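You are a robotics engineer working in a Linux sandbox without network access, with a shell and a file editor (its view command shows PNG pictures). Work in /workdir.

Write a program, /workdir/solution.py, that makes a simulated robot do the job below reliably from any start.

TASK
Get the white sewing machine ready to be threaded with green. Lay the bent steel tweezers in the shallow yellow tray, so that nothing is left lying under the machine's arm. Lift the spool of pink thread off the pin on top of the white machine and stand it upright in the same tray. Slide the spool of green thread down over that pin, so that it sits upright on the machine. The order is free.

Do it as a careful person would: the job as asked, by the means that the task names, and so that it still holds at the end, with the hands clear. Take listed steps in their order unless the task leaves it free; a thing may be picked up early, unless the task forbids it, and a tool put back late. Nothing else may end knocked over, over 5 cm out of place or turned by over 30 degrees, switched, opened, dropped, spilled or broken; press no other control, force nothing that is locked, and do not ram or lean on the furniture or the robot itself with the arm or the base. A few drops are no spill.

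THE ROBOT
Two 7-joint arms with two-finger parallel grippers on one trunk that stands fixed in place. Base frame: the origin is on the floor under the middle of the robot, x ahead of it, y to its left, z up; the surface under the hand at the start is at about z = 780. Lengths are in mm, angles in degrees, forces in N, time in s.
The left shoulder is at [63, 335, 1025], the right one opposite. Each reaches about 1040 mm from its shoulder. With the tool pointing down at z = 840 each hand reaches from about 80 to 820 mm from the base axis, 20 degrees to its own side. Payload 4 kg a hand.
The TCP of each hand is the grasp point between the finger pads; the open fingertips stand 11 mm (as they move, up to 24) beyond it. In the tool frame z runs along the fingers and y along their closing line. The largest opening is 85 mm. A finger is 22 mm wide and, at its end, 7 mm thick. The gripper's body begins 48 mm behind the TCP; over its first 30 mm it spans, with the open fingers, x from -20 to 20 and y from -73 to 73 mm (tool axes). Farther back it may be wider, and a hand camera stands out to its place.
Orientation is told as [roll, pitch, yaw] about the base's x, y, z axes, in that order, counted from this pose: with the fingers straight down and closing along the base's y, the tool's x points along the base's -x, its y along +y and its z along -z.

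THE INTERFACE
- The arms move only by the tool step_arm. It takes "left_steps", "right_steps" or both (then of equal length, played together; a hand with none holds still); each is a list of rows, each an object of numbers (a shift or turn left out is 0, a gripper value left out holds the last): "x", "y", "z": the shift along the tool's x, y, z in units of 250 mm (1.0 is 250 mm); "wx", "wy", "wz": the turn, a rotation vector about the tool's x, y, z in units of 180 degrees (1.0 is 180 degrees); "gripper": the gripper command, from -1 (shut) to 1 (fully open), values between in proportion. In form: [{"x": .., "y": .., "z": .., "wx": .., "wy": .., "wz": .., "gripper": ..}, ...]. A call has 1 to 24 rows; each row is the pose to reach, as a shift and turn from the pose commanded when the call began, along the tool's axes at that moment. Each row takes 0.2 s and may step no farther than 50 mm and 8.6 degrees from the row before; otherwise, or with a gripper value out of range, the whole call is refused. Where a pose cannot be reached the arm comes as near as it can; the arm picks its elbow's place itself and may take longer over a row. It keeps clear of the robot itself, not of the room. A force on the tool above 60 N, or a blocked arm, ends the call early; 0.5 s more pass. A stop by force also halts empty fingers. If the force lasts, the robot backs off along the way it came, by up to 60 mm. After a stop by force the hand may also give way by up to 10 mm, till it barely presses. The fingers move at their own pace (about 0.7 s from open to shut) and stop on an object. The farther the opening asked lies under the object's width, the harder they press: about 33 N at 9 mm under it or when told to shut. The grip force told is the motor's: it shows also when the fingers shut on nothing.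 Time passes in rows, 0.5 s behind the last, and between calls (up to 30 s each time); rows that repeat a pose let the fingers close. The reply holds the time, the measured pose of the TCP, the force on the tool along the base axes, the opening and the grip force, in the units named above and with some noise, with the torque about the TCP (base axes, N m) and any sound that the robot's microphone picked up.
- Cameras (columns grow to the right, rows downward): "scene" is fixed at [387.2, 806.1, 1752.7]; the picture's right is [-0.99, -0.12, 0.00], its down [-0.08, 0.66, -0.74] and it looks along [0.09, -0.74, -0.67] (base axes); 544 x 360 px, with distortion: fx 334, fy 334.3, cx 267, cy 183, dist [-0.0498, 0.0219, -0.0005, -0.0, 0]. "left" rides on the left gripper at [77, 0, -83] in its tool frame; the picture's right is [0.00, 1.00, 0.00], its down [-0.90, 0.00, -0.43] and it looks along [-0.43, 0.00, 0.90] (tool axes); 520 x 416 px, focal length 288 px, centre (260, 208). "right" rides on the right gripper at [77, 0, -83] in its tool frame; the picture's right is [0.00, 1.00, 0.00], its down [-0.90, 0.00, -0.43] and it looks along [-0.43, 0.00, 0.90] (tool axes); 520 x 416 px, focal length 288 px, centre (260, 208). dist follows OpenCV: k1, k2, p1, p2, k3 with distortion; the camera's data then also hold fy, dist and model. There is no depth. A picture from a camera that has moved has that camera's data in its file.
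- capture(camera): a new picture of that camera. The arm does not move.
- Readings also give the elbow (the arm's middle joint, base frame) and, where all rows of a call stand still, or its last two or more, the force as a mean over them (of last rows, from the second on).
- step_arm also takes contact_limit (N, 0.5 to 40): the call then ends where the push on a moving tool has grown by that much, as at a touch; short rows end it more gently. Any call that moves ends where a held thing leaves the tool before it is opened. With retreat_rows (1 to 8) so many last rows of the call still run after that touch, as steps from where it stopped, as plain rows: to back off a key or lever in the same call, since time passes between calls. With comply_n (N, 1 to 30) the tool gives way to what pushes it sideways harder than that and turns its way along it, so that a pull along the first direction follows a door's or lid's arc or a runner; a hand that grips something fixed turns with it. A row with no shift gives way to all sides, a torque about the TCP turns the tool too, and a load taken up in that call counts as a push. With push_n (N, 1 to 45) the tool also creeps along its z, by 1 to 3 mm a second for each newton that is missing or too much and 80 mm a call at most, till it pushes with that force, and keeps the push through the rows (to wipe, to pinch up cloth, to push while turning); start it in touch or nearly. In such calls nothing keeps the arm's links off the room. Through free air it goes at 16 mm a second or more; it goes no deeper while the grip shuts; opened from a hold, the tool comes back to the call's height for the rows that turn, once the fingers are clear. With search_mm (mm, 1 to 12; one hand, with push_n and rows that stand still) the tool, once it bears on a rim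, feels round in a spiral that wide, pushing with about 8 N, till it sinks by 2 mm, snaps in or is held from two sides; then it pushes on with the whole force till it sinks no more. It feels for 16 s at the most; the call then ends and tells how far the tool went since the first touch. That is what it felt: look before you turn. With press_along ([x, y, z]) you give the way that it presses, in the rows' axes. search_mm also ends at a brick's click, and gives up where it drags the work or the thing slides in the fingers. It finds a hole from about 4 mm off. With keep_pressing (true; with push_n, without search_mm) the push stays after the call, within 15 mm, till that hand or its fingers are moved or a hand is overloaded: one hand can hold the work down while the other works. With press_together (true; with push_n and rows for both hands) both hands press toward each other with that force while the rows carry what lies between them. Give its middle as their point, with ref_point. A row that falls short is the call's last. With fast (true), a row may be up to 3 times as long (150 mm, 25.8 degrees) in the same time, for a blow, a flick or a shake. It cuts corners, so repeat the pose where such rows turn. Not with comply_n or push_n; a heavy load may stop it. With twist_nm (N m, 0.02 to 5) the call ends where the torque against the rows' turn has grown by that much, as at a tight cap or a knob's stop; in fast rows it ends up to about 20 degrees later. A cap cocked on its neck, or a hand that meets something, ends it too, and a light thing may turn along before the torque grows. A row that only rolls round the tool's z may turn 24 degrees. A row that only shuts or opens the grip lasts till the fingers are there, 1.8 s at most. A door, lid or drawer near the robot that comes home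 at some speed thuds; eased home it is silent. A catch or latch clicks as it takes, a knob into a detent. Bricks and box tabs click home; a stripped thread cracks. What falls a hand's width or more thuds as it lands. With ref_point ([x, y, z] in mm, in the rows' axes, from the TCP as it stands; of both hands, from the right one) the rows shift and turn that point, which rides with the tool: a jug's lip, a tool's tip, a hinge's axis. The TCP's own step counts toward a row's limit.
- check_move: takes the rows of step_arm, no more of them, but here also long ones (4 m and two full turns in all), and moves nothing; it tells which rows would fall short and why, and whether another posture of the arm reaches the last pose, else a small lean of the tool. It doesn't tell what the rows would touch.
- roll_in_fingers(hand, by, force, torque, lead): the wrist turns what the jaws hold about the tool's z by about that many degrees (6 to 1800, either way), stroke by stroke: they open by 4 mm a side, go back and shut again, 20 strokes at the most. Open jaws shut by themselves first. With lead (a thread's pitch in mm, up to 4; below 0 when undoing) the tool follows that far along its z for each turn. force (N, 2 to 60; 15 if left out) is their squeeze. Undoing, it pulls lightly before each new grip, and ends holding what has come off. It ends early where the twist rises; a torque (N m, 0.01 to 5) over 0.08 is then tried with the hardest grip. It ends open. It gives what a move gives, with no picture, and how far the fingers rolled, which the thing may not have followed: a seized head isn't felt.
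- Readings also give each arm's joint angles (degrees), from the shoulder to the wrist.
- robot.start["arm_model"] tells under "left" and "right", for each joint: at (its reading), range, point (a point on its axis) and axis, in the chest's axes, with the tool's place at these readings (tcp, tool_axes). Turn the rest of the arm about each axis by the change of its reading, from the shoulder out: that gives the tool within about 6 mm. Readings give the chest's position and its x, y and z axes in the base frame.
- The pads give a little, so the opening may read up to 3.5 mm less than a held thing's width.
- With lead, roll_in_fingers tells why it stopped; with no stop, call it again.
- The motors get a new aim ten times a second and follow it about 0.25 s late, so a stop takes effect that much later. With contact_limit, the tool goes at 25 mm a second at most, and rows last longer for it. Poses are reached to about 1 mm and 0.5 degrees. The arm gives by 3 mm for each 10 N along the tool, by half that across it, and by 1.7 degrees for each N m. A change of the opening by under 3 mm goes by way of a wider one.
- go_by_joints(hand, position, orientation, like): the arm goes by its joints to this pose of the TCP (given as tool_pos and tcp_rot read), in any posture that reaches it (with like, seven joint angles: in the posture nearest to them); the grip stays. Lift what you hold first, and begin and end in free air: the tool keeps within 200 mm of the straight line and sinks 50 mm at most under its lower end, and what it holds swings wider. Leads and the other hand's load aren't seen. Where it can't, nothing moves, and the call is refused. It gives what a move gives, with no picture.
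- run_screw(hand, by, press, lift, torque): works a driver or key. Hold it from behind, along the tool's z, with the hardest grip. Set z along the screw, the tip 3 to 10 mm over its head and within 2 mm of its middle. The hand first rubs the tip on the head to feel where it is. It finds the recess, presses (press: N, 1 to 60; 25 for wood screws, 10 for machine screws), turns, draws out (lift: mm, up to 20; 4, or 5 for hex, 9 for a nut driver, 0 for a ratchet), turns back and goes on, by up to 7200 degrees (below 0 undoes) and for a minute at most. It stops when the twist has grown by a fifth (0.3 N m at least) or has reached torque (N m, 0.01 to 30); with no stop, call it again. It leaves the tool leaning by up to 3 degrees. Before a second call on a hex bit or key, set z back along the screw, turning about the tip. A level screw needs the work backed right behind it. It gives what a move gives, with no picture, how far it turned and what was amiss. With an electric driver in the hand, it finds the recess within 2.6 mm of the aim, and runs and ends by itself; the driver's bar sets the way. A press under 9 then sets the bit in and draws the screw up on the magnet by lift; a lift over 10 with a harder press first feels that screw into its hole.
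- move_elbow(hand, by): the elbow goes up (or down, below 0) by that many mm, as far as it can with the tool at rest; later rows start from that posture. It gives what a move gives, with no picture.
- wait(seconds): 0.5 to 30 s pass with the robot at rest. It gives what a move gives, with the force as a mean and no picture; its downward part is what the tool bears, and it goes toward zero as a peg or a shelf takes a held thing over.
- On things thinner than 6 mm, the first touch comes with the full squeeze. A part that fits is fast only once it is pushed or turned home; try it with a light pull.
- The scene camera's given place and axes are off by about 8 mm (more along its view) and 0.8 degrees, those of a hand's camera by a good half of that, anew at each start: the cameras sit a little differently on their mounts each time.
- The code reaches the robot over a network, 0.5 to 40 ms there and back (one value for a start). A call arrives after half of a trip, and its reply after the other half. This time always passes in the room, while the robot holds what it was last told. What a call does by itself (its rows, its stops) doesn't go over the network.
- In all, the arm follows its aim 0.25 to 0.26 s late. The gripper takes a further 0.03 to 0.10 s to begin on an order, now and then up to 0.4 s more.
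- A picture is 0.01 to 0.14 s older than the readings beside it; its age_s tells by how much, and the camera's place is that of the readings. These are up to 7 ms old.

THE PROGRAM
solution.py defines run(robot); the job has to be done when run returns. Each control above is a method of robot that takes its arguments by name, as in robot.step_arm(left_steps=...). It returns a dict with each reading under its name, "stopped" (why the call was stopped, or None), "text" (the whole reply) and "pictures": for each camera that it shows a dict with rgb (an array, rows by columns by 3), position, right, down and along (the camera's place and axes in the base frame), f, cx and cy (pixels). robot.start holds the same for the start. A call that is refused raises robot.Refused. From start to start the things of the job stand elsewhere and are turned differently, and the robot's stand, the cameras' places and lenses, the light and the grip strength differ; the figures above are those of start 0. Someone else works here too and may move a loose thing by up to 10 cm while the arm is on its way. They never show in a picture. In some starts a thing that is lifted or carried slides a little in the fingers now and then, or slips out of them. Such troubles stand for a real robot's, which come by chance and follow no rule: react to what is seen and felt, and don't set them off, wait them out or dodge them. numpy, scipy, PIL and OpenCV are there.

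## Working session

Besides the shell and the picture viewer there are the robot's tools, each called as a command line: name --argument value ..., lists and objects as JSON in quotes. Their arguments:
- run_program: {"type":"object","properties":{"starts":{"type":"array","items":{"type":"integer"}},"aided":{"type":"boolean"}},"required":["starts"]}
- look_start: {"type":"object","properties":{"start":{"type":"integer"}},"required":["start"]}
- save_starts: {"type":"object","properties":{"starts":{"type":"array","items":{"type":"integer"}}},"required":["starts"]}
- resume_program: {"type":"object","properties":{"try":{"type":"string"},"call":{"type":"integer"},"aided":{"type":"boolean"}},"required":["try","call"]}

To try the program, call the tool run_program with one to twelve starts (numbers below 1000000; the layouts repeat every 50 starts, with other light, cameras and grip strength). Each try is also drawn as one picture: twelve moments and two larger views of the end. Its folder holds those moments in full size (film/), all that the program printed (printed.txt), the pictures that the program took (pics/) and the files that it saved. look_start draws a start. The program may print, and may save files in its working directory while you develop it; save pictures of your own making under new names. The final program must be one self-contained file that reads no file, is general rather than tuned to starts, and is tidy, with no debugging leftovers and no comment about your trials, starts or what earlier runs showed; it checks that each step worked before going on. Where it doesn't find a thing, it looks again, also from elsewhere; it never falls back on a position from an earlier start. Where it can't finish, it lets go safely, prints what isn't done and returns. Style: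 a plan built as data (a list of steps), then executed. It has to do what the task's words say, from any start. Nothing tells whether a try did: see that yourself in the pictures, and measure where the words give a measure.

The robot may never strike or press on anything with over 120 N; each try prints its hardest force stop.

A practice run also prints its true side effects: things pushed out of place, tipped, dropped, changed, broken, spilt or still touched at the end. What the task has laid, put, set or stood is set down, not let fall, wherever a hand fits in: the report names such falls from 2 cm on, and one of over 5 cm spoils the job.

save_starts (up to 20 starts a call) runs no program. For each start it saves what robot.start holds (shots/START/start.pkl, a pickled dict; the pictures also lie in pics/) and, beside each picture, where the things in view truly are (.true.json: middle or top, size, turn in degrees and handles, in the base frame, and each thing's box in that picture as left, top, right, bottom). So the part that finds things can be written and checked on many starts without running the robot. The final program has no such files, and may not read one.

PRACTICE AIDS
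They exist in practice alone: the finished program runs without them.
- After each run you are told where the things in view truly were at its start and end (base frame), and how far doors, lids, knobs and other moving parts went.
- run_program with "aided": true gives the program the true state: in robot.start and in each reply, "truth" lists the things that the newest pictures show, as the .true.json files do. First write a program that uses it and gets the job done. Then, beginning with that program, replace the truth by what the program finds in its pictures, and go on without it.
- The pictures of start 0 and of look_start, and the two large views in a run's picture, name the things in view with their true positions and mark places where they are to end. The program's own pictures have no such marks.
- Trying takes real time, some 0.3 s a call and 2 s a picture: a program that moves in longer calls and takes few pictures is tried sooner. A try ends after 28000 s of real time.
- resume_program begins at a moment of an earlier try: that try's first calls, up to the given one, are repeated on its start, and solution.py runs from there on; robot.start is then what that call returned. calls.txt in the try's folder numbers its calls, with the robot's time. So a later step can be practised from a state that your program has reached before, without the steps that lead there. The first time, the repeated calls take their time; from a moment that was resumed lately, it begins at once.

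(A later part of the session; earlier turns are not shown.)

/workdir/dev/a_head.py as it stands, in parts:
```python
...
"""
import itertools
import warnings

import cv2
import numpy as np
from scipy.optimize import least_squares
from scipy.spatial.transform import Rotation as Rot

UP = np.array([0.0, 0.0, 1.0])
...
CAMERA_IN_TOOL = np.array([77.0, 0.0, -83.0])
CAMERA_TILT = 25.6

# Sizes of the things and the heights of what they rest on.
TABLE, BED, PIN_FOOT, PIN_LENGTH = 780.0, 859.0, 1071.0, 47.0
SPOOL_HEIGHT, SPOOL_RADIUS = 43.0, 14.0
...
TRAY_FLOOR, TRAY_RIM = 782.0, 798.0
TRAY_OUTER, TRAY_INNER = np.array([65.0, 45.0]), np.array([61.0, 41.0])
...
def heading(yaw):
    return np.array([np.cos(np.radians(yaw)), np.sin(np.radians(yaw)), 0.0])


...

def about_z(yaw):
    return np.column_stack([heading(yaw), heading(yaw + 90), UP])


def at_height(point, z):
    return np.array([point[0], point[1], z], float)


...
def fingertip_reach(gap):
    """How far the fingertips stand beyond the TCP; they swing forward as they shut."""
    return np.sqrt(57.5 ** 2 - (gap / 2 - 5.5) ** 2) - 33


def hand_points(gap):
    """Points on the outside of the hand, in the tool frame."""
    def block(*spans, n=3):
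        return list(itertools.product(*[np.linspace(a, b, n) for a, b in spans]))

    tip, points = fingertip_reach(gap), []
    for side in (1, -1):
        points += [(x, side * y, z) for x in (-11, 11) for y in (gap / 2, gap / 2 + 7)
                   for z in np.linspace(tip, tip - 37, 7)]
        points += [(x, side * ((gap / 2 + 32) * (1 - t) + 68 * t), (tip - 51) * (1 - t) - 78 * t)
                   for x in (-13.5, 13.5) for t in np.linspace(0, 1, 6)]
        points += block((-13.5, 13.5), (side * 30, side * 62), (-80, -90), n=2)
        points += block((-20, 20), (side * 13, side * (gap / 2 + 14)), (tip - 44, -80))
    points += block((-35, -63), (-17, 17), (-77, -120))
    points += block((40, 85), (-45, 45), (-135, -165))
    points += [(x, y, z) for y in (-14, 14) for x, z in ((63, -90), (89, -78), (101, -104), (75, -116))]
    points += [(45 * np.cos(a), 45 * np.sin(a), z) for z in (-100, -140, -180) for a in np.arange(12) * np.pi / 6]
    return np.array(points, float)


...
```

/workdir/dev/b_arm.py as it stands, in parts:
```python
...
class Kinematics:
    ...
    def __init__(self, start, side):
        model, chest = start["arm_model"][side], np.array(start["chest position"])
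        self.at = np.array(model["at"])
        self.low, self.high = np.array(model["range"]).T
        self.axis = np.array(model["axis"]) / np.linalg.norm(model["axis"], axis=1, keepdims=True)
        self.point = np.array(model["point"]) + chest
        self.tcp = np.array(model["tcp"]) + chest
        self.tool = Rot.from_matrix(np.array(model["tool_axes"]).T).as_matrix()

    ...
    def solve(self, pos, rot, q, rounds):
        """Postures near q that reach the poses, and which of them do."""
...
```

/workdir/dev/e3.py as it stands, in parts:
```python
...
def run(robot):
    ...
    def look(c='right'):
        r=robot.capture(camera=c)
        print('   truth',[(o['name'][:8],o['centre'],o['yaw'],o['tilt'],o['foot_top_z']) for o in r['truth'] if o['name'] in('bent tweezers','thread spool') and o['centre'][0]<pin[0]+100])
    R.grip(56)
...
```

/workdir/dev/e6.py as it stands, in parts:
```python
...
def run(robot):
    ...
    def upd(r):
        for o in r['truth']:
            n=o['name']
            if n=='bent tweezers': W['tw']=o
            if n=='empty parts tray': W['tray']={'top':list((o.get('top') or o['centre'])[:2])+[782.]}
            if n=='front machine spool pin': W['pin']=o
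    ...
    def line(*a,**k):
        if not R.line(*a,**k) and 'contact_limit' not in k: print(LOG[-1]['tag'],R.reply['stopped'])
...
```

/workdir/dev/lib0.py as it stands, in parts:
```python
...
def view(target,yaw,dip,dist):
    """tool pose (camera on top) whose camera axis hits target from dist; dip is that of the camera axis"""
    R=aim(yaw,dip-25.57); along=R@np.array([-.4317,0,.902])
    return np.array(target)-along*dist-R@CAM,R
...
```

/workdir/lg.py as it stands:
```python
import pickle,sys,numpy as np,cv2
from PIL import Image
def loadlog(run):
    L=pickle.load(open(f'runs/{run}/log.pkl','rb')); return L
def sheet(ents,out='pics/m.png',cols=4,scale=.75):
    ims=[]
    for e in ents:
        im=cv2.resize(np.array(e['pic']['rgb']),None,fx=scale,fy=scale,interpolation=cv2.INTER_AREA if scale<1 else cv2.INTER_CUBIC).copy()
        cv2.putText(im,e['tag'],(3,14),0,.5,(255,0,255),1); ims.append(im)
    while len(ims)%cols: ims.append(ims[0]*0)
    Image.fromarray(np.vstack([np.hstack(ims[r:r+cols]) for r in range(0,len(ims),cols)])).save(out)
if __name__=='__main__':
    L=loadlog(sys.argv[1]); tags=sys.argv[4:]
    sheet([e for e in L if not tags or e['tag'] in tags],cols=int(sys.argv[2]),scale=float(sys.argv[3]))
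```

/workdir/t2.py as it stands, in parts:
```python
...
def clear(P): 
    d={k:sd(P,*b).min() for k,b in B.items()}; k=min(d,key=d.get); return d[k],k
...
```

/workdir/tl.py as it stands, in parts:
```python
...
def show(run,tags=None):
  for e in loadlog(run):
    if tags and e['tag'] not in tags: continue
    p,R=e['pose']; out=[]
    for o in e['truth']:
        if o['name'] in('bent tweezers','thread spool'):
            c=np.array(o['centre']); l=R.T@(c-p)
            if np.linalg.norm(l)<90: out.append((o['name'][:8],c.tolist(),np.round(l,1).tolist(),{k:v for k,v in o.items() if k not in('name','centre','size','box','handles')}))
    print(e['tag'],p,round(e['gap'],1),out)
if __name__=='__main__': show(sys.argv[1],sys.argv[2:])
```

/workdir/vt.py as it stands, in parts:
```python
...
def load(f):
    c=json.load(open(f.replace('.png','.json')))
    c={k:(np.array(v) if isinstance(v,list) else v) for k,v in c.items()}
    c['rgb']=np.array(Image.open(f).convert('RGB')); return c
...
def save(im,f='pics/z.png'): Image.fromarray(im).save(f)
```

```bash
cd /workdir && python3 - <<'E'
s=open('dev/a_head.py').read()
s=s.replace("CAMERA_TILT = 25.6\n","CAMERA_TILT = 25.5\n")
s=s.replace("from scipy.optimize import least_squares\n","")
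s=s.replace("import itertools\nimport warnings\n","import copy\nimport itertools\nimport warnings\n")
s=s.replace('''def hand_points(gap):
    """Points on the outside of the hand, in the tool frame."""
    def block(*spans, n=3):
        return list(itertools.product(*[np.linspace(a, b, n) for a, b in spans]))

''','''def block(*spans, n=3):
    return list(itertools.product(*[np.linspace(a, b, n) for a, b in spans]))


def hand_points(gap):
    """Points on the outside of the hand, in the tool frame."""
''')
s=s.replace('''def about_z(yaw):''','''def unit(vector):
    return vector / np.linalg.norm(vector, axis=-1, keepdims=True)


def about_z(yaw):''')
open('dev/a_head.py','w').write(s)
E
cat > dev/c_see.py <<'E'
# ---------------------------------------------------------------- pictures

class View:
    """A picture of the hand camera. mount corrects the camera's place in the tool frame, and its roll."""

    def __init__(self, picture, gap, mount):
        self.rgb = picture["rgb"].astype(np.float32)
        self.white = cv2.GaussianBlur(self.rgb.min(axis=2), (0, 0), 0.6)
        self.focal, self.centre = picture["f"], np.array([picture["cx"], picture["cy"]]) - 0.5
        self.gap = gap
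        self.given_axes = np.column_stack([picture["right"], picture["down"], picture["along"]])
        tilt = heading(CAMERA_TILT)
        self.tool_rot = self.given_axes @ np.array([[0, 1, 0], [-tilt[0], 0, -tilt[1]], [-tilt[1], 0, tilt[0]]])
        self.tool_pos = np.array(picture["position"]) - self.tool_rot @ CAMERA_IN_TOOL
        self.set_mount(mount)
        self.clear = np.ones(self.white.shape, np.float32)

    def set_mount(self, mount):
        self.position = self.from_tool(CAMERA_IN_TOOL + mount[:3])
        self.axes = self.given_axes @ about_z(mount[3])

    def from_tool(self, points):
        return self.tool_pos + np.asarray(points, float) @ self.tool_rot.T

    def project(self, points):
        local = (np.asarray(points, float) - self.position) @ self.axes
        return self.centre + self.focal * local[..., :2] / np.maximum(local[..., 2:], 1)

    def on_plane(self, pixels, z):
        """Where the rays through the pixels meet a level plane; far away for those that miss it."""
        flat = (np.asarray(pixels, float) - self.centre) / self.focal
        rays = np.concatenate([flat, np.ones_like(flat[..., :1])], -1) @ self.axes.T
        length = (z - self.position[2]) / rays[..., 2:]
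        return self.position + rays * np.where(length > 0, length, 1e5)

    def sample(self, image, pixels):
        return cv2.remap(image, pixels.astype(np.float32), None, cv2.INTER_LINEAR, borderValue=0)

    def hide(self, points):
        """Leave out the part of the picture that these points enclose."""
        hull = cv2.convexHull(np.round(self.project(points)).astype(np.int32))
        cv2.fillConvexPoly(self.clear, hull, 0)

    def hide_hand(self):
        half, tip = self.gap / 2, fingertip_reach(self.gap)
        for side in (1, -1):
            pad = block((-11, 11), (half - 0.5, half + 7.5), (tip + 0.5, tip - 38), n=2)
            pad += block((-8, 8), (half, half + 16), (tip - 4, tip - 38), n=2)
            links = block((-14, 14), (half + 6, half + 40), (tip - 38, tip - 50), n=2)
            links += block((-20, 20), (half + 4, half + 20), (tip - 38, tip - 50), n=2) + block((-20, 20), (5, 80), (-72, -80), n=2)
            for part in (pad, links):
                self.hide(self.from_tool(np.array(part) * [1, side, 1]))
        self.hide(self.from_tool(block((-32, 32), (-40, 40), (-66, -80), n=2)))

    def trace(self, points, tangents, darker):
        """Points on edges as pixels, each with the edge's normal toward its darker side."""
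        pixels = self.project(points)
        along = unit(self.project(points + 0.1 * tangents) - pixels + 1e-9)
        normals = along[:, ::-1] * [1, -1]
        toward = np.sum((self.project(points + 0.1 * darker) - pixels) * normals, axis=1, keepdims=True)
        return pixels, normals * np.where(toward < 0, -1, 1)

    def edges(self, pixels, normals, reach):
        """How far along each normal the nearest fall in brightness lies, whether there is one, and whether it is in view."""
        offsets = np.arange(-reach - 1, reach + 1.1, 0.5)
        places = pixels[:, None] + offsets[:, None] * normals[:, None]
        profile = self.sample(self.white, places)
        fall = (profile[:, :-2] - profile[:, 2:]) / (profile.mean(axis=1, keepdims=True) + 40)
        best = 1 + np.argmax((fall * np.exp(-0.5 * (offsets[1:-1] / reach) ** 2))[:, 1:-1], axis=1)
        before, peak, after = (fall[np.arange(len(fall)), best + k] for k in (-1, 0, 1))
        between = np.clip((after - before) / np.maximum(2 * (2 * peak - before - after), 1e-6), -1, 1)
        seen = self.sample(self.clear, places[:, len(offsets) // 2 + np.array([-2, 2])]).min(axis=1) > 0.99
        return offsets[best + 1] + between / 2, seen & (peak > 0.04), seen


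def support(view, outline, values, reach):
    """The share of an outline's visible points that lie on an edge, and how many are visible."""
    offset, found, seen = view.edges(*outline(values), reach)
    return float(np.sum(found * np.exp(-2 * (offset / reach) ** 2)) / max(seen.sum(), 1)), float(seen.mean())


def fit_outline(view, outline, guesses, spread, reach=4, least_seen=0.5):
    """Move the most promising guesses, within spread, till the outline lies on edges; the best (support, values)."""
    def rated(values, reach):
        share, seen = support(view, outline, values, reach)
        return share * min(1, seen / least_seen), values

    def refined(guess):
        free = np.diag(spread)[:, np.array(spread) > 0]
        moved = np.zeros(free.shape[1])
        for span in (reach, reach, 3, 2, 2, 2):
            pixels, normals = outline(guess + free @ moved)
            offset, found, _ = view.edges(pixels, normals, span)
            slopes = np.column_stack([np.sum((outline(guess + free @ moved + step * 0.01)[0] - pixels) * normals, 1) * 100
                                      for step in free.T])
            weights = found / (1 + (2.5 * offset / span) ** 2)
            moved += np.linalg.solve((slopes.T * weights) @ slopes + np.eye(len(moved)),
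                                     (slopes.T * weights) @ offset - moved)
        return rated(guess + free @ moved, 2)

    ranked = sorted((rated(np.array(guess, float), reach) for guess in guesses), key=lambda item: -item[0])
    return max((refined(guess) for _, guess in ranked[:4]), key=lambda item: item[0], default=(0, None))


def segment(start, end, darker, count):
    """A straight edge as rows of point, tangent and direction to its darker side."""
    start, end = np.array(start, float), np.array(end, float)
    return np.hstack([np.linspace(start, end, count), np.tile(np.r_[unit(end - start), darker], (count, 1))])


def finger_outline(view, mount):
    half, tip = view.gap / 2, fingertip_reach(view.gap)
    edges = np.vstack([segment((-11, half, tip - 7), (-11, half, tip - 35), (1, 1, 0), 14),
                       segment((-5, half, tip), (5, half, tip), (0, 1, -1), 8),
                       segment((10, half + 1.5, tip - 1), (10, half + 5.5, tip - 1), (0, 0, -1), 8),
                       segment((11, half + 7, tip - 3), (11, half + 7, tip - 7), (0, -1, 0), 5),
                       segment((-11, half + 1, tip - 37.5), (-11, half + 5, tip - 37.5), (0, 0, 1), 6)])
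    edges = np.vstack([edges, edges * ([1, -1, 1] * 3)])
    moved = copy.copy(view)
    moved.set_mount(mount)
    return moved.trace(view.from_tool(edges[:, :3]), edges[:, 3:6] @ view.tool_rot.T, edges[:, 6:] @ view.tool_rot.T)


def spool_outline(view, middle, axis):
    """The hole and the rim of the end that faces the camera, and the border of the thread."""
    sight = view.position - middle
    axis = unit(axis) * (1 if sight @ axis >= 0 else -1)
    near = unit(sight - axis * (sight @ axis))
    side = np.cross(axis, near)

    def arc(height, radius, first, last, count, darker):
        angles = np.radians(np.linspace(first, last, count))[:, None]
        out = near * np.cos(angles) + side * np.sin(angles)
        return np.hstack([middle + axis * height + out * radius, np.cross(axis, out), out * darker[0] + axis * darker[1]])

    top, thread = SPOOL_HEIGHT / 2, SPOOL_RADIUS - 1
    grazing = np.degrees(np.arccos(min(1, thread / (sight @ near))))
    edges = [arc(top, 3.5, 0, 330, 12, (-1, 0)), arc(top, SPOOL_RADIUS, 110, 250, 8, (1, 0)),
             arc(top - 2, SPOOL_RADIUS, -60, 60, 14, (0, -1)), arc(2 - top, thread, -60, 60, 14, (0, 1))]
    for sign in (1, -1):
        out = near * heading(grazing)[0] + side * heading(grazing)[1] * sign
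        edges.append(segment(middle + out * thread + axis * (5 - top), middle + out * thread + axis * 4, -out, 7))
    edges = np.vstack(edges)
    return view.trace(edges[:, :3], edges[:, 3:6], edges[:, 6:])


def tray_outline(view, x, y, yaw):
    """The tray's silhouette: the foot of the walls that face the camera, and the rim of the others."""
    middle, edges = np.array([x, y, 0]), []
    for k in range(4):
        out, along = heading(yaw + 90 * k), heading(yaw + 90 * k + 90)
        wall = middle + out * TRAY_OUTER[k % 2]
        wall[2] = TABLE if (view.position - wall) @ out > 0 else TRAY_RIM
        half = along * (TRAY_OUTER[1 - k % 2] - 4)
        edges.append(segment(wall - half, wall + half, -out, 20))
    edges = np.vstack(edges)
    return view.trace(edges[:, :3], edges[:, 3:6], edges[:, 6:])


E
cat > vd.py <<'E'
"""dev helpers for vision"""
import pickle,glob,numpy as np,cv2
from PIL import Image
from lg import loadlog
exec(''.join(open(f).read() for f in ['dev/a_head.py','dev/b_arm.py','dev/c_see.py']+glob.glob('dev/d_find.py')))
np.set_printoptions(precision=2,suppress=True,linewidth=170)
RUNS=['019_start%d'%n for n in(3,0,4,8,9,13)]
def draw(view,outs,box=None,s=2,mask=False):
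    im=view.rgb.astype(np.uint8)
    if mask: im=(im*(.55+.45*view.clear[...,None])+(1-view.clear[...,None])*[0,0,90]).astype(np.uint8)
    x,y,w,h=box or (0,0,520,416)
    im=cv2.copyMakeBorder(im,300,300,300,300,0)[y+300:y+h+300,x+300:x+w+300]
    im=cv2.resize(im,None,fx=s,fy=s,interpolation=cv2.INTER_CUBIC)
    for o in outs:
        for p in (o[0] if isinstance(o,tuple) else o): cv2.circle(im,(int((p[0]-x+.5)*s),int((p[1]-y+.5)*s)),1,(0,255,255),-1)
    return im
def grid(ims,cols,f='pics/z.png'):
    h=max(i.shape[0] for i in ims); w=max(i.shape[1] for i in ims)
    ims=[cv2.copyMakeBorder(i,0,h-i.shape[0],0,w-i.shape[1],0) for i in ims]
    while len(ims)%cols: ims.append(ims[0]*0)
    Image.fromarray(np.vstack([np.hstack(ims[r:r+cols]) for r in range(0,len(ims),cols)])).save(f)
def calib(view):
    g=[(a,b,c,0) for a in range(-9,10,3) for b in np.arange(-8,9,2) for c in(-5,0,5)]
    return fit_outline(view,lambda m:finger_outline(view,m),g,[5,5,5,.5])
E
python3 - <<'E'
from vd import *
import time
ims=[]
for r in RUNS:
    for e in loadlog(r):
        if e['tag'] in('v0','v1','pretw','twdone','pinkdone','pregreen'):
            v=View(e['pic'],e['gap'],np.zeros(4)); t=time.time(); sc,m=calib(v); print(r,e['tag'],round(sc,2),m,round(time.time()-t,2))
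            if r==RUNS[2] and e['tag'] in('twdone','pretw'): ims.append(draw(v,[finger_outline(v,m)],(0,216,520,200),3))
E
```

```text
019_start3 v0 0.71 [ 3.72 -1.28 -1.72  0.78] 0.59
019_start3 v1 0.7 [ 3.27 -1.1  -1.77  1.11] 0.58
019_start3 pretw 0.8 [ 3.81 -1.34 -1.65  0.85] 0.5
019_start3 twdone 0.74 [ 3.33 -1.34 -1.    0.79] 0.58
019_start3 pinkdone 0.74 [ 3.51 -1.27 -1.23  0.89] 0.5
019_start3 pregreen 0.75 [ 3.47 -1.34 -1.3   0.83] 0.53
019_start0 v0 0.7 [ 1.23 -2.96 -4.92  0.02] 0.52
019_start0 v1 0.73 [ 1.43 -2.93 -5.07  0.05] 0.49
019_start0 pretw 0.83 [ 1.99 -2.89 -5.38  0.08] 0.49
019_start0 twdone 0.75 [ 1.34 -3.   -5.23 -0.02] 0.53
019_start0 pinkdone 0.73 [ 1.2  -3.03 -5.09 -0.06] 0.49
019_start0 pregreen 0.63 [ 1.22 -3.   -4.98  0.03] 0.57
019_start4 v0 0.64 [ 0.31  1.25 -1.28 -0.51] 0.4
019_start4 v1 0.7 [ 0.32  1.28 -1.42 -0.44] 0.59
019_start4 pretw 0.9 [ 1.37  1.2  -3.04 -0.55] 0.44
019_start4 twdone 0.83 [ 0.8   1.14 -2.25 -0.57] 0.48
019_start4 pinkdone 0.78 [ 0.51  1.17 -1.57 -0.53] 0.48
019_start4 pregreen 0.78 [ 0.51  1.16 -1.75 -0.55] 0.47
019_start8 v0 0.65 [ 0.94  0.71 -8.15  0.12] 0.55
019_start8 v1 0.65 [ 1.03  0.65 -8.13  0.04] 0.61
019_start8 pretw 0.78 [ 1.24  0.56 -8.   -0.07] 0.5
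019_start8 twdone 0.68 [ 1.25  0.51 -8.11 -0.15] 0.6
019_start8 pinkdone 0.68 [ 1.19  0.54 -8.07 -0.11] 0.6
019_start8 pregreen 0.68 [ 1.27  0.5  -8.11 -0.17] 0.5
019_start9 v0 0.55 [ 3.21 -4.84 -4.83 -0.49] 0.53
019_start9 v1 0.68 [ 2.96 -4.48 -4.65  0.07] 0.46
019_start9 pretw 0.81 [ 3.58 -4.63 -4.61 -0.05] 0.39
019_start9 twdone 0.72 [ 2.93 -4.6  -3.64 -0.07] 0.46
019_start9 pinkdone 0.73 [ 2.9  -4.56 -3.59 -0.02] 0.58
019_start9 pregreen 0.56 [ 2.45 -4.73 -4.06 -0.14] 0.58
019_start13 v0 0.64 [6.16 0.8  3.44 0.18] 0.65
019_start13 v1 0.64 [5.59 1.   2.86 0.49] 0.57
019_start13 pretw 0.76 [6.57 0.69 3.23 0.18] 0.51
019_start13 twdone 0.65 [6.03 0.69 3.65 0.21] 0.43
019_start13 pinkdone 0.66 [5.95 0.64 3.84 0.16] 0.49
019_start13 pregreen 0.65 [5.98 0.63 3.87 0.08] 0.51
```

```bash
cd /workdir && cat > cal.py <<'E'
from vd import *
from scipy.optimize import least_squares
def setm(v,m):
    v=copy.copy(v); v.position=v.from_tool(CAMERA_IN_TOOL+m[:3]); v.axes=v.given_axes@Rot.from_rotvec(m[3:6],degrees=True).as_matrix(); return v
def truemount(r,L,show=False):
    e=[e for e in L if e['tag']=='twdone'][0]; m0=calib(View(e['pic'],e['gap'],np.zeros(4)))[1]
    obs=[]; keys={}; ims=[]
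    for e in L:
        if e['gap']<40: continue
        v=View(e['pic'],e['gap'],m0); v.hide_hand()
        for o in e['truth']:
            if o['name']=='thread spool' and o['tilt']==0:
                c=np.array(o['centre']); c[2]=o['foot_top_z'][0]+21.5
                f=lambda v,p:spool_outline(v,p,UP); sp=[5,5,5]
            elif o['name']=='empty parts tray' and 'top' in o:
                c=np.array([*o['top'][:2],o['yaw']]); f=lambda v,p:tray_outline(v,*p); sp=[5,5,2]
            else: continue
            sc,p=fit_outline(v,lambda p:f(v,p),[c],sp,reach=6)
            if sc<.55: continue
            px,n=f(v,p); off,found,_=v.edges(px,n,2); k=keys.setdefault(tuple(c),len(keys))
            obs.append((v,f,c,k,px+n*off[:,None],n,found&(abs(off)<1.2),e['tag'],p-c,sc))
    def res(x):
        out=[x[6:]/.35]
        for v,f,c,k,px,n,ok,*_ in obs:
            out.append((((f(setm(v,x),c+x[6+3*k:9+3*k])[0]-px)*n).sum(1))[ok]/1.5)
        return np.concatenate(out)
    s=least_squares(res,np.r_[m0[:3],0,0,m0[3],np.zeros(3*len(keys))])
    print(r,'fingers',m0,'true',s.x[:6],'rms',np.sqrt(np.mean(s.fun**2))*1.5,len(obs))
    if show:
        for o in obs: print('  ',o[7],o[2],o[8],round(o[9],2))
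    return s.x[:6]
if __name__=='__main__':
    M={r:truemount(r,loadlog(r),r==RUNS[2]) for r in RUNS}
    pickle.dump(M,open('mounts.pkl','wb'))
E
OMP_NUM_THREADS=1 python3 cal.py
```

```text
019_start3 fingers [ 3.33 -1.34 -1.    0.79] true [ 4.16 -3.56 -1.99 -0.46  0.65  0.72] rms 0.7571128932088681 23
019_start0 fingers [ 1.34 -3.   -5.23 -0.02] true [ 0.8  -2.6  -6.04  0.15 -0.27  0.08] rms 0.7454905484356297 19
019_start4 fingers [ 0.8   1.14 -2.25 -0.57] true [ 1.01  1.77 -3.47 -0.18 -0.31 -0.55] rms 0.7154976523855625 22
   v0 [ 752.  -105.  1092.5] [ 5.88 -0.9  -1.22] 0.92
   table [420. 280. -90.] [ 2.55 -0.09  0.09] 0.89
   table [416.  146.  801.5] [ 3.38  3.27 -2.48] 0.95
   v1 [ 752.  -105.  1092.5] [ 7.77 -1.55 -2.08] 0.89
   twdone [420. 281. -90.] [0.64 0.34 0.05] 0.65
   twdone [416.  146.  801.5] [ 1.63  0.88 -3.96] 0.77
   prepink [ 752.  -105.  1092.5] [ 3.5   1.09 -3.39] 0.93
   prepink [ 958.   -63.  1092.5] [ 8.86  1.53 -2.16] 0.86
   atpink [ 752.  -105.  1092.5] [ 1.1   0.78 -0.81] 0.79
   pinkdone [420. 281. -90.] [ 0.52  0.82 -0.15] 0.66
   pinkdone [414.  322.  803.5] [ 2.39  7.24 -4.78] 0.91
   pinkdone [416.  146.  801.5] [ 1.43  1.15 -3.83] 0.78
   seegreen [420. 281. -90.] [ 1.72  1.7  -0.24] 0.63
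   seegreen [414.  322.  803.5] [ 1.26  8.85 -2.49] 0.8
   seegreen [416.  146.  801.5] [ 0.88  5.55 -5.04] 0.96
   pregreen [420. 281. -90.] [ 1.05  1.34 -0.36] 0.57
   pregreen [414.  322.  803.5] [ 0.92  7.98 -3.28] 0.84
   pregreen [416.  146.  801.5] [ 0.53  2.3  -3.61] 0.93
   atgreen [414.  322.  803.5] [ 0.56  7.65 -1.91] 0.71
   atgreen [416.  146.  801.5] [ 0.19  1.25 -1.57] 0.87
   end [ 752.  -105.  1092.5] [ 3.23  1.18 -2.86] 0.91
   end [ 958.   -63.  1092.5] [ 8.5   1.49 -1.97] 0.85
019_start8 fingers [ 1.25  0.51 -8.11 -0.15] true [ 1.54  0.58 -9.78 -0.15 -0.02  0.04] rms 0.8041508621682578 15
019_start9 fingers [ 2.93 -4.6  -3.64 -0.07] true [ 3.6  -4.31 -4.59 -0.11 -0.02  0.06] rms 0.7264936165967388 14
019_start13 fingers [6.03 0.69 3.65 0.21] true [ 5.47 -0.53  2.23  0.55  0.59  0.33] rms 0.7449591741816597 19
```

```bash
cd /workdir && cat > cal2.py <<'E'
from vd import *
from cal import setm
from scipy.optimize import least_squares
from scipy.sparse import lil_matrix
SG=np.repeat([0,1,2,3,4,4],[12,8,14,14,7,7]); FG=np.tile(np.repeat([7,8,9,10,11],[14,8,8,5,6]),2); NG=12
names='hole far near bottom sides trayfoot trayrim f_bot f_tip f_top f_outer f_rear'.split()
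obs=[]; keys={}; M0=[]
for ri,r in enumerate(RUNS):
    L=loadlog(r); e=[e for e in L if e['tag']=='twdone'][0]; m0=calib(View(e['pic'],e['gap'],np.zeros(4)))[1]; M0.append(np.r_[m0[:3],0,0,m0[3]])
    for e in L:
        if e['gap']<40: continue
        v=View(e['pic'],e['gap'],m0)
        if e['tag'] in('twdone','pinkdone','v1','pretw'):
            px,n=finger_outline(v,calib(v)[1]); off,found,_=v.edges(px,n,2)
            def ff(w,c,v=v):
                u=copy.copy(w); u.set_mount=lambda m:None; return finger_outline(u,None)
            obs.append((ri,v,ff,np.zeros(3),0,px+n*off[:,None],n,found&(abs(off)<1.9),FG,287.5/120))
        v=View(e['pic'],e['gap'],m0); v.hide_hand()
        for o in e['truth']:
            if o['name']=='thread spool' and o['tilt']==0:
                c=np.array(o['centre']); c[2]=o['foot_top_z'][0]+21.5
                if c[2]>1000: c[2]=1093
                f=lambda v,p:spool_outline(v,p,UP); sp=[5,5,5]; G=SG; d=np.linalg.norm(c-v.position)
            elif o['name']=='empty parts tray' and 'top' in o:
                c=np.array([*o['top'][:2],o['yaw']]); f=lambda v,p:tray_outline(v,*p); sp=[5,5,2]; d=np.linalg.norm(np.array(o['top'])-v.position)
                G=np.repeat([5 if (v.position-at_height(c,0)-heading(c[2]+90*k)*TRAY_OUTER[k%2])@heading(c[2]+90*k)>0 else 6 for k in range(4)],20)
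            else: continue
            sc,p=fit_outline(v,lambda p:f(v,p),[c],sp,reach=6)
            if sc<.5: continue
            px,n=f(v,p); off,found,_=v.edges(px,n,2); k=keys.setdefault((ri,*c),len(keys))
            obs.append((ri,v,f,c,k,px+n*off[:,None],n,found&(abs(off)<1.9),G,287.5/d))
nm=6*len(RUNS); nk=3*len(keys)
def res(x):
    a,b=x[nm+nk:nm+nk+NG],x[nm+nk+NG:]
    out=[x[nm:nm+nk]/.3,a/3,b/.4*np.r_[np.ones(7),np.ones(5)*30],(x[:nm].reshape(-1,6)/[4,4,4,.3,.3,.3]).ravel()]
    for ri,v,f,c,k,px,n,ok,G,s in obs:
        out.append((((f(setm(v,x[6*ri:6*ri+6]),c+x[nm+3*k:nm+3+3*k])[0]-px)*n).sum(1)+a[G]*s+b[G])[ok]/1.)
    return np.concatenate(out)
x0=np.r_[np.ravel(M0),np.zeros(nk+2*NG)]
s=least_squares(res,x0,loss='soft_l1',max_nfev=6)
print(s.x[:nm].reshape(-1,6),np.sqrt(np.mean(s.fun**2)))
for i in range(NG): print(names[i],'toward dark mm %.2f px %.2f'%(s.x[nm+nk+i],s.x[nm+nk+NG+i]))
pickle.dump(dict(zip(RUNS,s.x[:nm].reshape(-1,6))),open('mounts.pkl','wb'))
E
time OMP_NUM_THREADS=1 python3 cal2.py
```

```text
[[ 3.71 -2.49 -0.83 -0.26  0.48  0.78]
 [ 1.01 -2.27 -5.33  0.13 -0.31  0.09]
 [ 0.56  1.65 -1.82 -0.15 -0.26 -0.64]
 [ 1.1   0.53 -8.24 -0.09  0.   -0.09]
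 [ 2.82 -4.68 -4.03  0.02  0.05 -0.06]
 [ 5.01 -0.54  2.68  0.67  0.57  0.16]] 0.6106386139564283
hole toward dark mm 0.01 px 0.22
far toward dark mm -0.05 px -0.15
near toward dark mm -0.66 px 0.16
bottom toward dark mm 0.30 px 0.97
sides toward dark mm 0.04 px 0.46
trayfoot toward dark mm 0.01 px 0.06
trayrim toward dark mm 0.72 px 0.79
f_bot toward dark mm 0.13 px -0.00
f_tip toward dark mm -0.06 px -0.00
f_top toward dark mm 0.46 px 0.00
f_outer toward dark mm 0.53 px 0.00
f_rear toward dark mm 0.36 px 0.00
real	3m36.616s
user	3m35.226s
sys	0m1.101s
```

```bash
cd /workdir && python3 - <<'E'
s=open('dev/c_see.py').read()
s=s.replace("arc(top - 2, SPOOL_RADIUS, -60, 60, 14, (0, -1)), arc(2 - top, thread,","arc(top - 1.2, SPOOL_RADIUS, -60, 60, 14, (0, -1)), arc(2.7 - top, thread,")
s=s.replace("return offsets[best + 1] + between / 2, seen","return offsets[best + 1] + between / 2 - self.GLARE, seen")
s=s.replace('''its roll."""

    def __init__''','''its roll."""
    GLARE = 0.45    # pixels by which what is bright spills over an edge

    def __init__''')
s=s.replace("(10, half + 1.5, tip - 1), (10, half + 5.5, tip - 1)","(10, half + 1.5, tip - 1.5), (10, half + 5.5, tip - 1.5)")
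s=s.replace("(11, half + 7, tip - 3), (11, half + 7, tip - 7)","(11, half + 6.6, tip - 3), (11, half + 6.6, tip - 7)")
s=s.replace("(-5, half, tip), (5, half, tip)","(-5, half - 0.2, tip), (5, half - 0.2, tip)").replace("tip - 37.5","tip - 37.3")
s=s.replace("""        wall[2] = TABLE if (view.position - wall) @ out > 0 else TRAY_RIM
""","""        wall += UP * TABLE if (view.position - wall) @ out > 0 else UP * TRAY_RIM - out * 0.8
""")
open('dev/c_see.py','w').write(s)
E
python3 - <<'E'
from vd import *
import json
from vt import load
def col(v,P): return np.median(v.sample(v.rgb,v.project(P)[None])[0],0)
rows={'pink':[],'green':[],'tray':[],'table':[],'swatch':[]}
def take(v,truth,tag):
    v.hide_hand()
    vis=lambda P:v.sample(v.clear,v.project(P)[None]).min()>.99
    for o in truth:
        if o['name']=='thread spool':
            c=np.array(o['centre']); s=v.position-c; n=unit(at_height(s,0))
            if abs(unit(s)[2])>.9 or o.get('tilt'): continue
            P=[c+n*13+UP*h for h in(-8,-3,2)]
            if not vis(P): continue
            k=col(v,P)
            if k[2]>k[0]*1.3 and k[2]>k[1]: continue
            rows['pink' if k[0]>k[1]*1.3 else 'green'].append((k,tag))
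        if o['name']=='empty parts tray' and 'top' in o:
            c=np.array(o['top']); P=c+np.array(block((-15,15),(-30,30),(0,0)))
            if vis(P): rows['tray'].append((col(v,P),tag))
            if vis(P+[80,0,0]): rows['table'].append((col(v,P+[80,0,0]),tag))
            if vis(P+[290,230,0]): rows['swatch'].append((col(v,P+[290,230,0]),tag))
for r in RUNS:
    for e in loadlog(r):
        if e['tag'] in('v0','table','prepink','seegreen'): take(View(e['pic'],e['gap'],np.zeros(4)),e['truth'],r[9:]+e['tag'])
for n in range(30):
    for c in('left','right'):
        take(View(load(f'shots/{n}/pics/000_{c}.png'),85,np.zeros(4)),json.load(open(f'shots/{n}/pics/000_{c}.true.json'))['things'],f'{n}{c[0]}')
for k,v in rows.items():
    print(k,' '.join('%d,%d,%d'%tuple(c) for c,t in v[:45]))
E
```

```text
pink 185,64,83 180,67,84 128,43,43 153,53,80 100,40,55 93,30,32 143,47,66 91,34,44 82,26,26 141,48,70 122,49,66 198,66,97 161,59,80 129,42,45 141,53,76 149,57,84 109,39,43 195,65,87 133,45,64 155,52,73 138,50,70 154,54,75 161,57,85 189,62,89 139,50,70
green 50,60,37 48,66,38 26,42,26 28,45,28 31,47,27 30,44,25 32,49,30 39,57,35 45,61,39 137,145,140 172,181,177 41,64,41 52,72,44 42,60,34 57,78,51 39,60,40 52,88,55 47,68,43 81,102,73 83,93,83 219,225,209 48,63,45 42,52,36 97,104,90 55,94,60 37,46,29 44,58,37 44,65,41 56,78,51 45,74,44 52,74,44 49,62,45 187,172,153
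tray 229,198,120 188,163,98 149,139,92 149,139,91 170,151,92 125,110,69 187,175,113 208,184,119 180,162,116 198,187,126 170,161,104 213,189,129 171,162,109 173,161,116 186,165,104 214,192,130 221,204,143 248,216,140 205,186,128 197,169,113 217,201,132 202,192,152 173,159,106 175,166,123 192,182,140 198,187,128 226,209,166 209,186,127 183,174,133 180,164,112 195,187,125 207,187,117 216,198,133 227,205,134 226,205,138 212,200,134 184,167,114 180,159,101 208,186,125 232,198,125 227,217,162 178,167,106 180,164,115 181,152,97 197,180,127
table 254,246,209 254,254,226 172,175,158 204,207,189 196,189,162 195,187,160 224,226,203 242,232,206 235,241,227 234,241,226 224,230,215 239,230,206 198,201,184 195,195,177 215,204,175 240,232,206 240,236,200 254,254,221 230,222,192 223,204,173 249,249,220 227,228,208 208,205,181 195,196,172 211,211,191 227,230,207 245,239,222 238,227,204 201,204,183 205,200,176 221,226,206 236,229,199 241,236,208 254,247,221 251,247,228 208,202,178 207,197,170 221,212,186 254,240,206 254,254,236 196,197,170 195,191,173 208,188,163 219,216,198 212,199,175
swatch 245,206,90 171,148,64 164,150,67 209,192,94 181,165,78 186,159,68 240,203,87 219,196,112 179,159,71 200,184,84 210,181,83 171,155,70 183,161,84 224,197,91 186,158,69 228,189,82 174,158,73 181,147,64 193,173,82 190,160,71 209,191,89 228,197,88 195,176,82 187,168,78 173,156,69 223,200,90 217,187,81 234,209,123 224,206,103 197,175,80 232,201,105 196,175,78 193,168,76 191,169,77
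```

```bash
cd /workdir
python3 - <<'E'
from vd import *
ims=[]
for r,tags in [('012_start3',['pretw','v1','twdone','pinkdone']),('019_start13',['pretw','v1','twdone','pinkdone']),('019_start8',['pretw','twdone','pinkdone']),('019_start0',['pretw','v1','twdone']),('019_start9',['pretw','twdone'])]:
    L={e['tag']:e for e in loadlog(r)}; m=calib(View(L['twdone']['pic'],L['twdone']['gap'],np.zeros(4)))[1]
    for t in tags:
        e=L[t]; o=[o for o in e['truth'] if o['name']=='bent tweezers']
        if not o: continue
        o=o[0]; v=View(e['pic'],e['gap'],m); c=np.array(o['centre'])
        a,b=np.meshgrid(np.arange(-85,85,.2),np.arange(-22,22,.2))
        P=c+a[...,None]*heading(o['yaw'])+b[...,None]*heading(o['yaw']-90)
        im=v.sample(v.rgb,v.project(P)).astype(np.uint8); cv2.putText(im,f"{r} {t} {o['tilt']} {o['foot_top_z']}",(3,14),0,.5,(255,0,255))
        for k in(-64,0,64): cv2.line(im,(425+k*5,200),(425+k*5,220),(255,0,255))
        im[110,::10]=(0,255,255); ims.append(im)
grid(ims,2)
E
```

```text
(no output)
```

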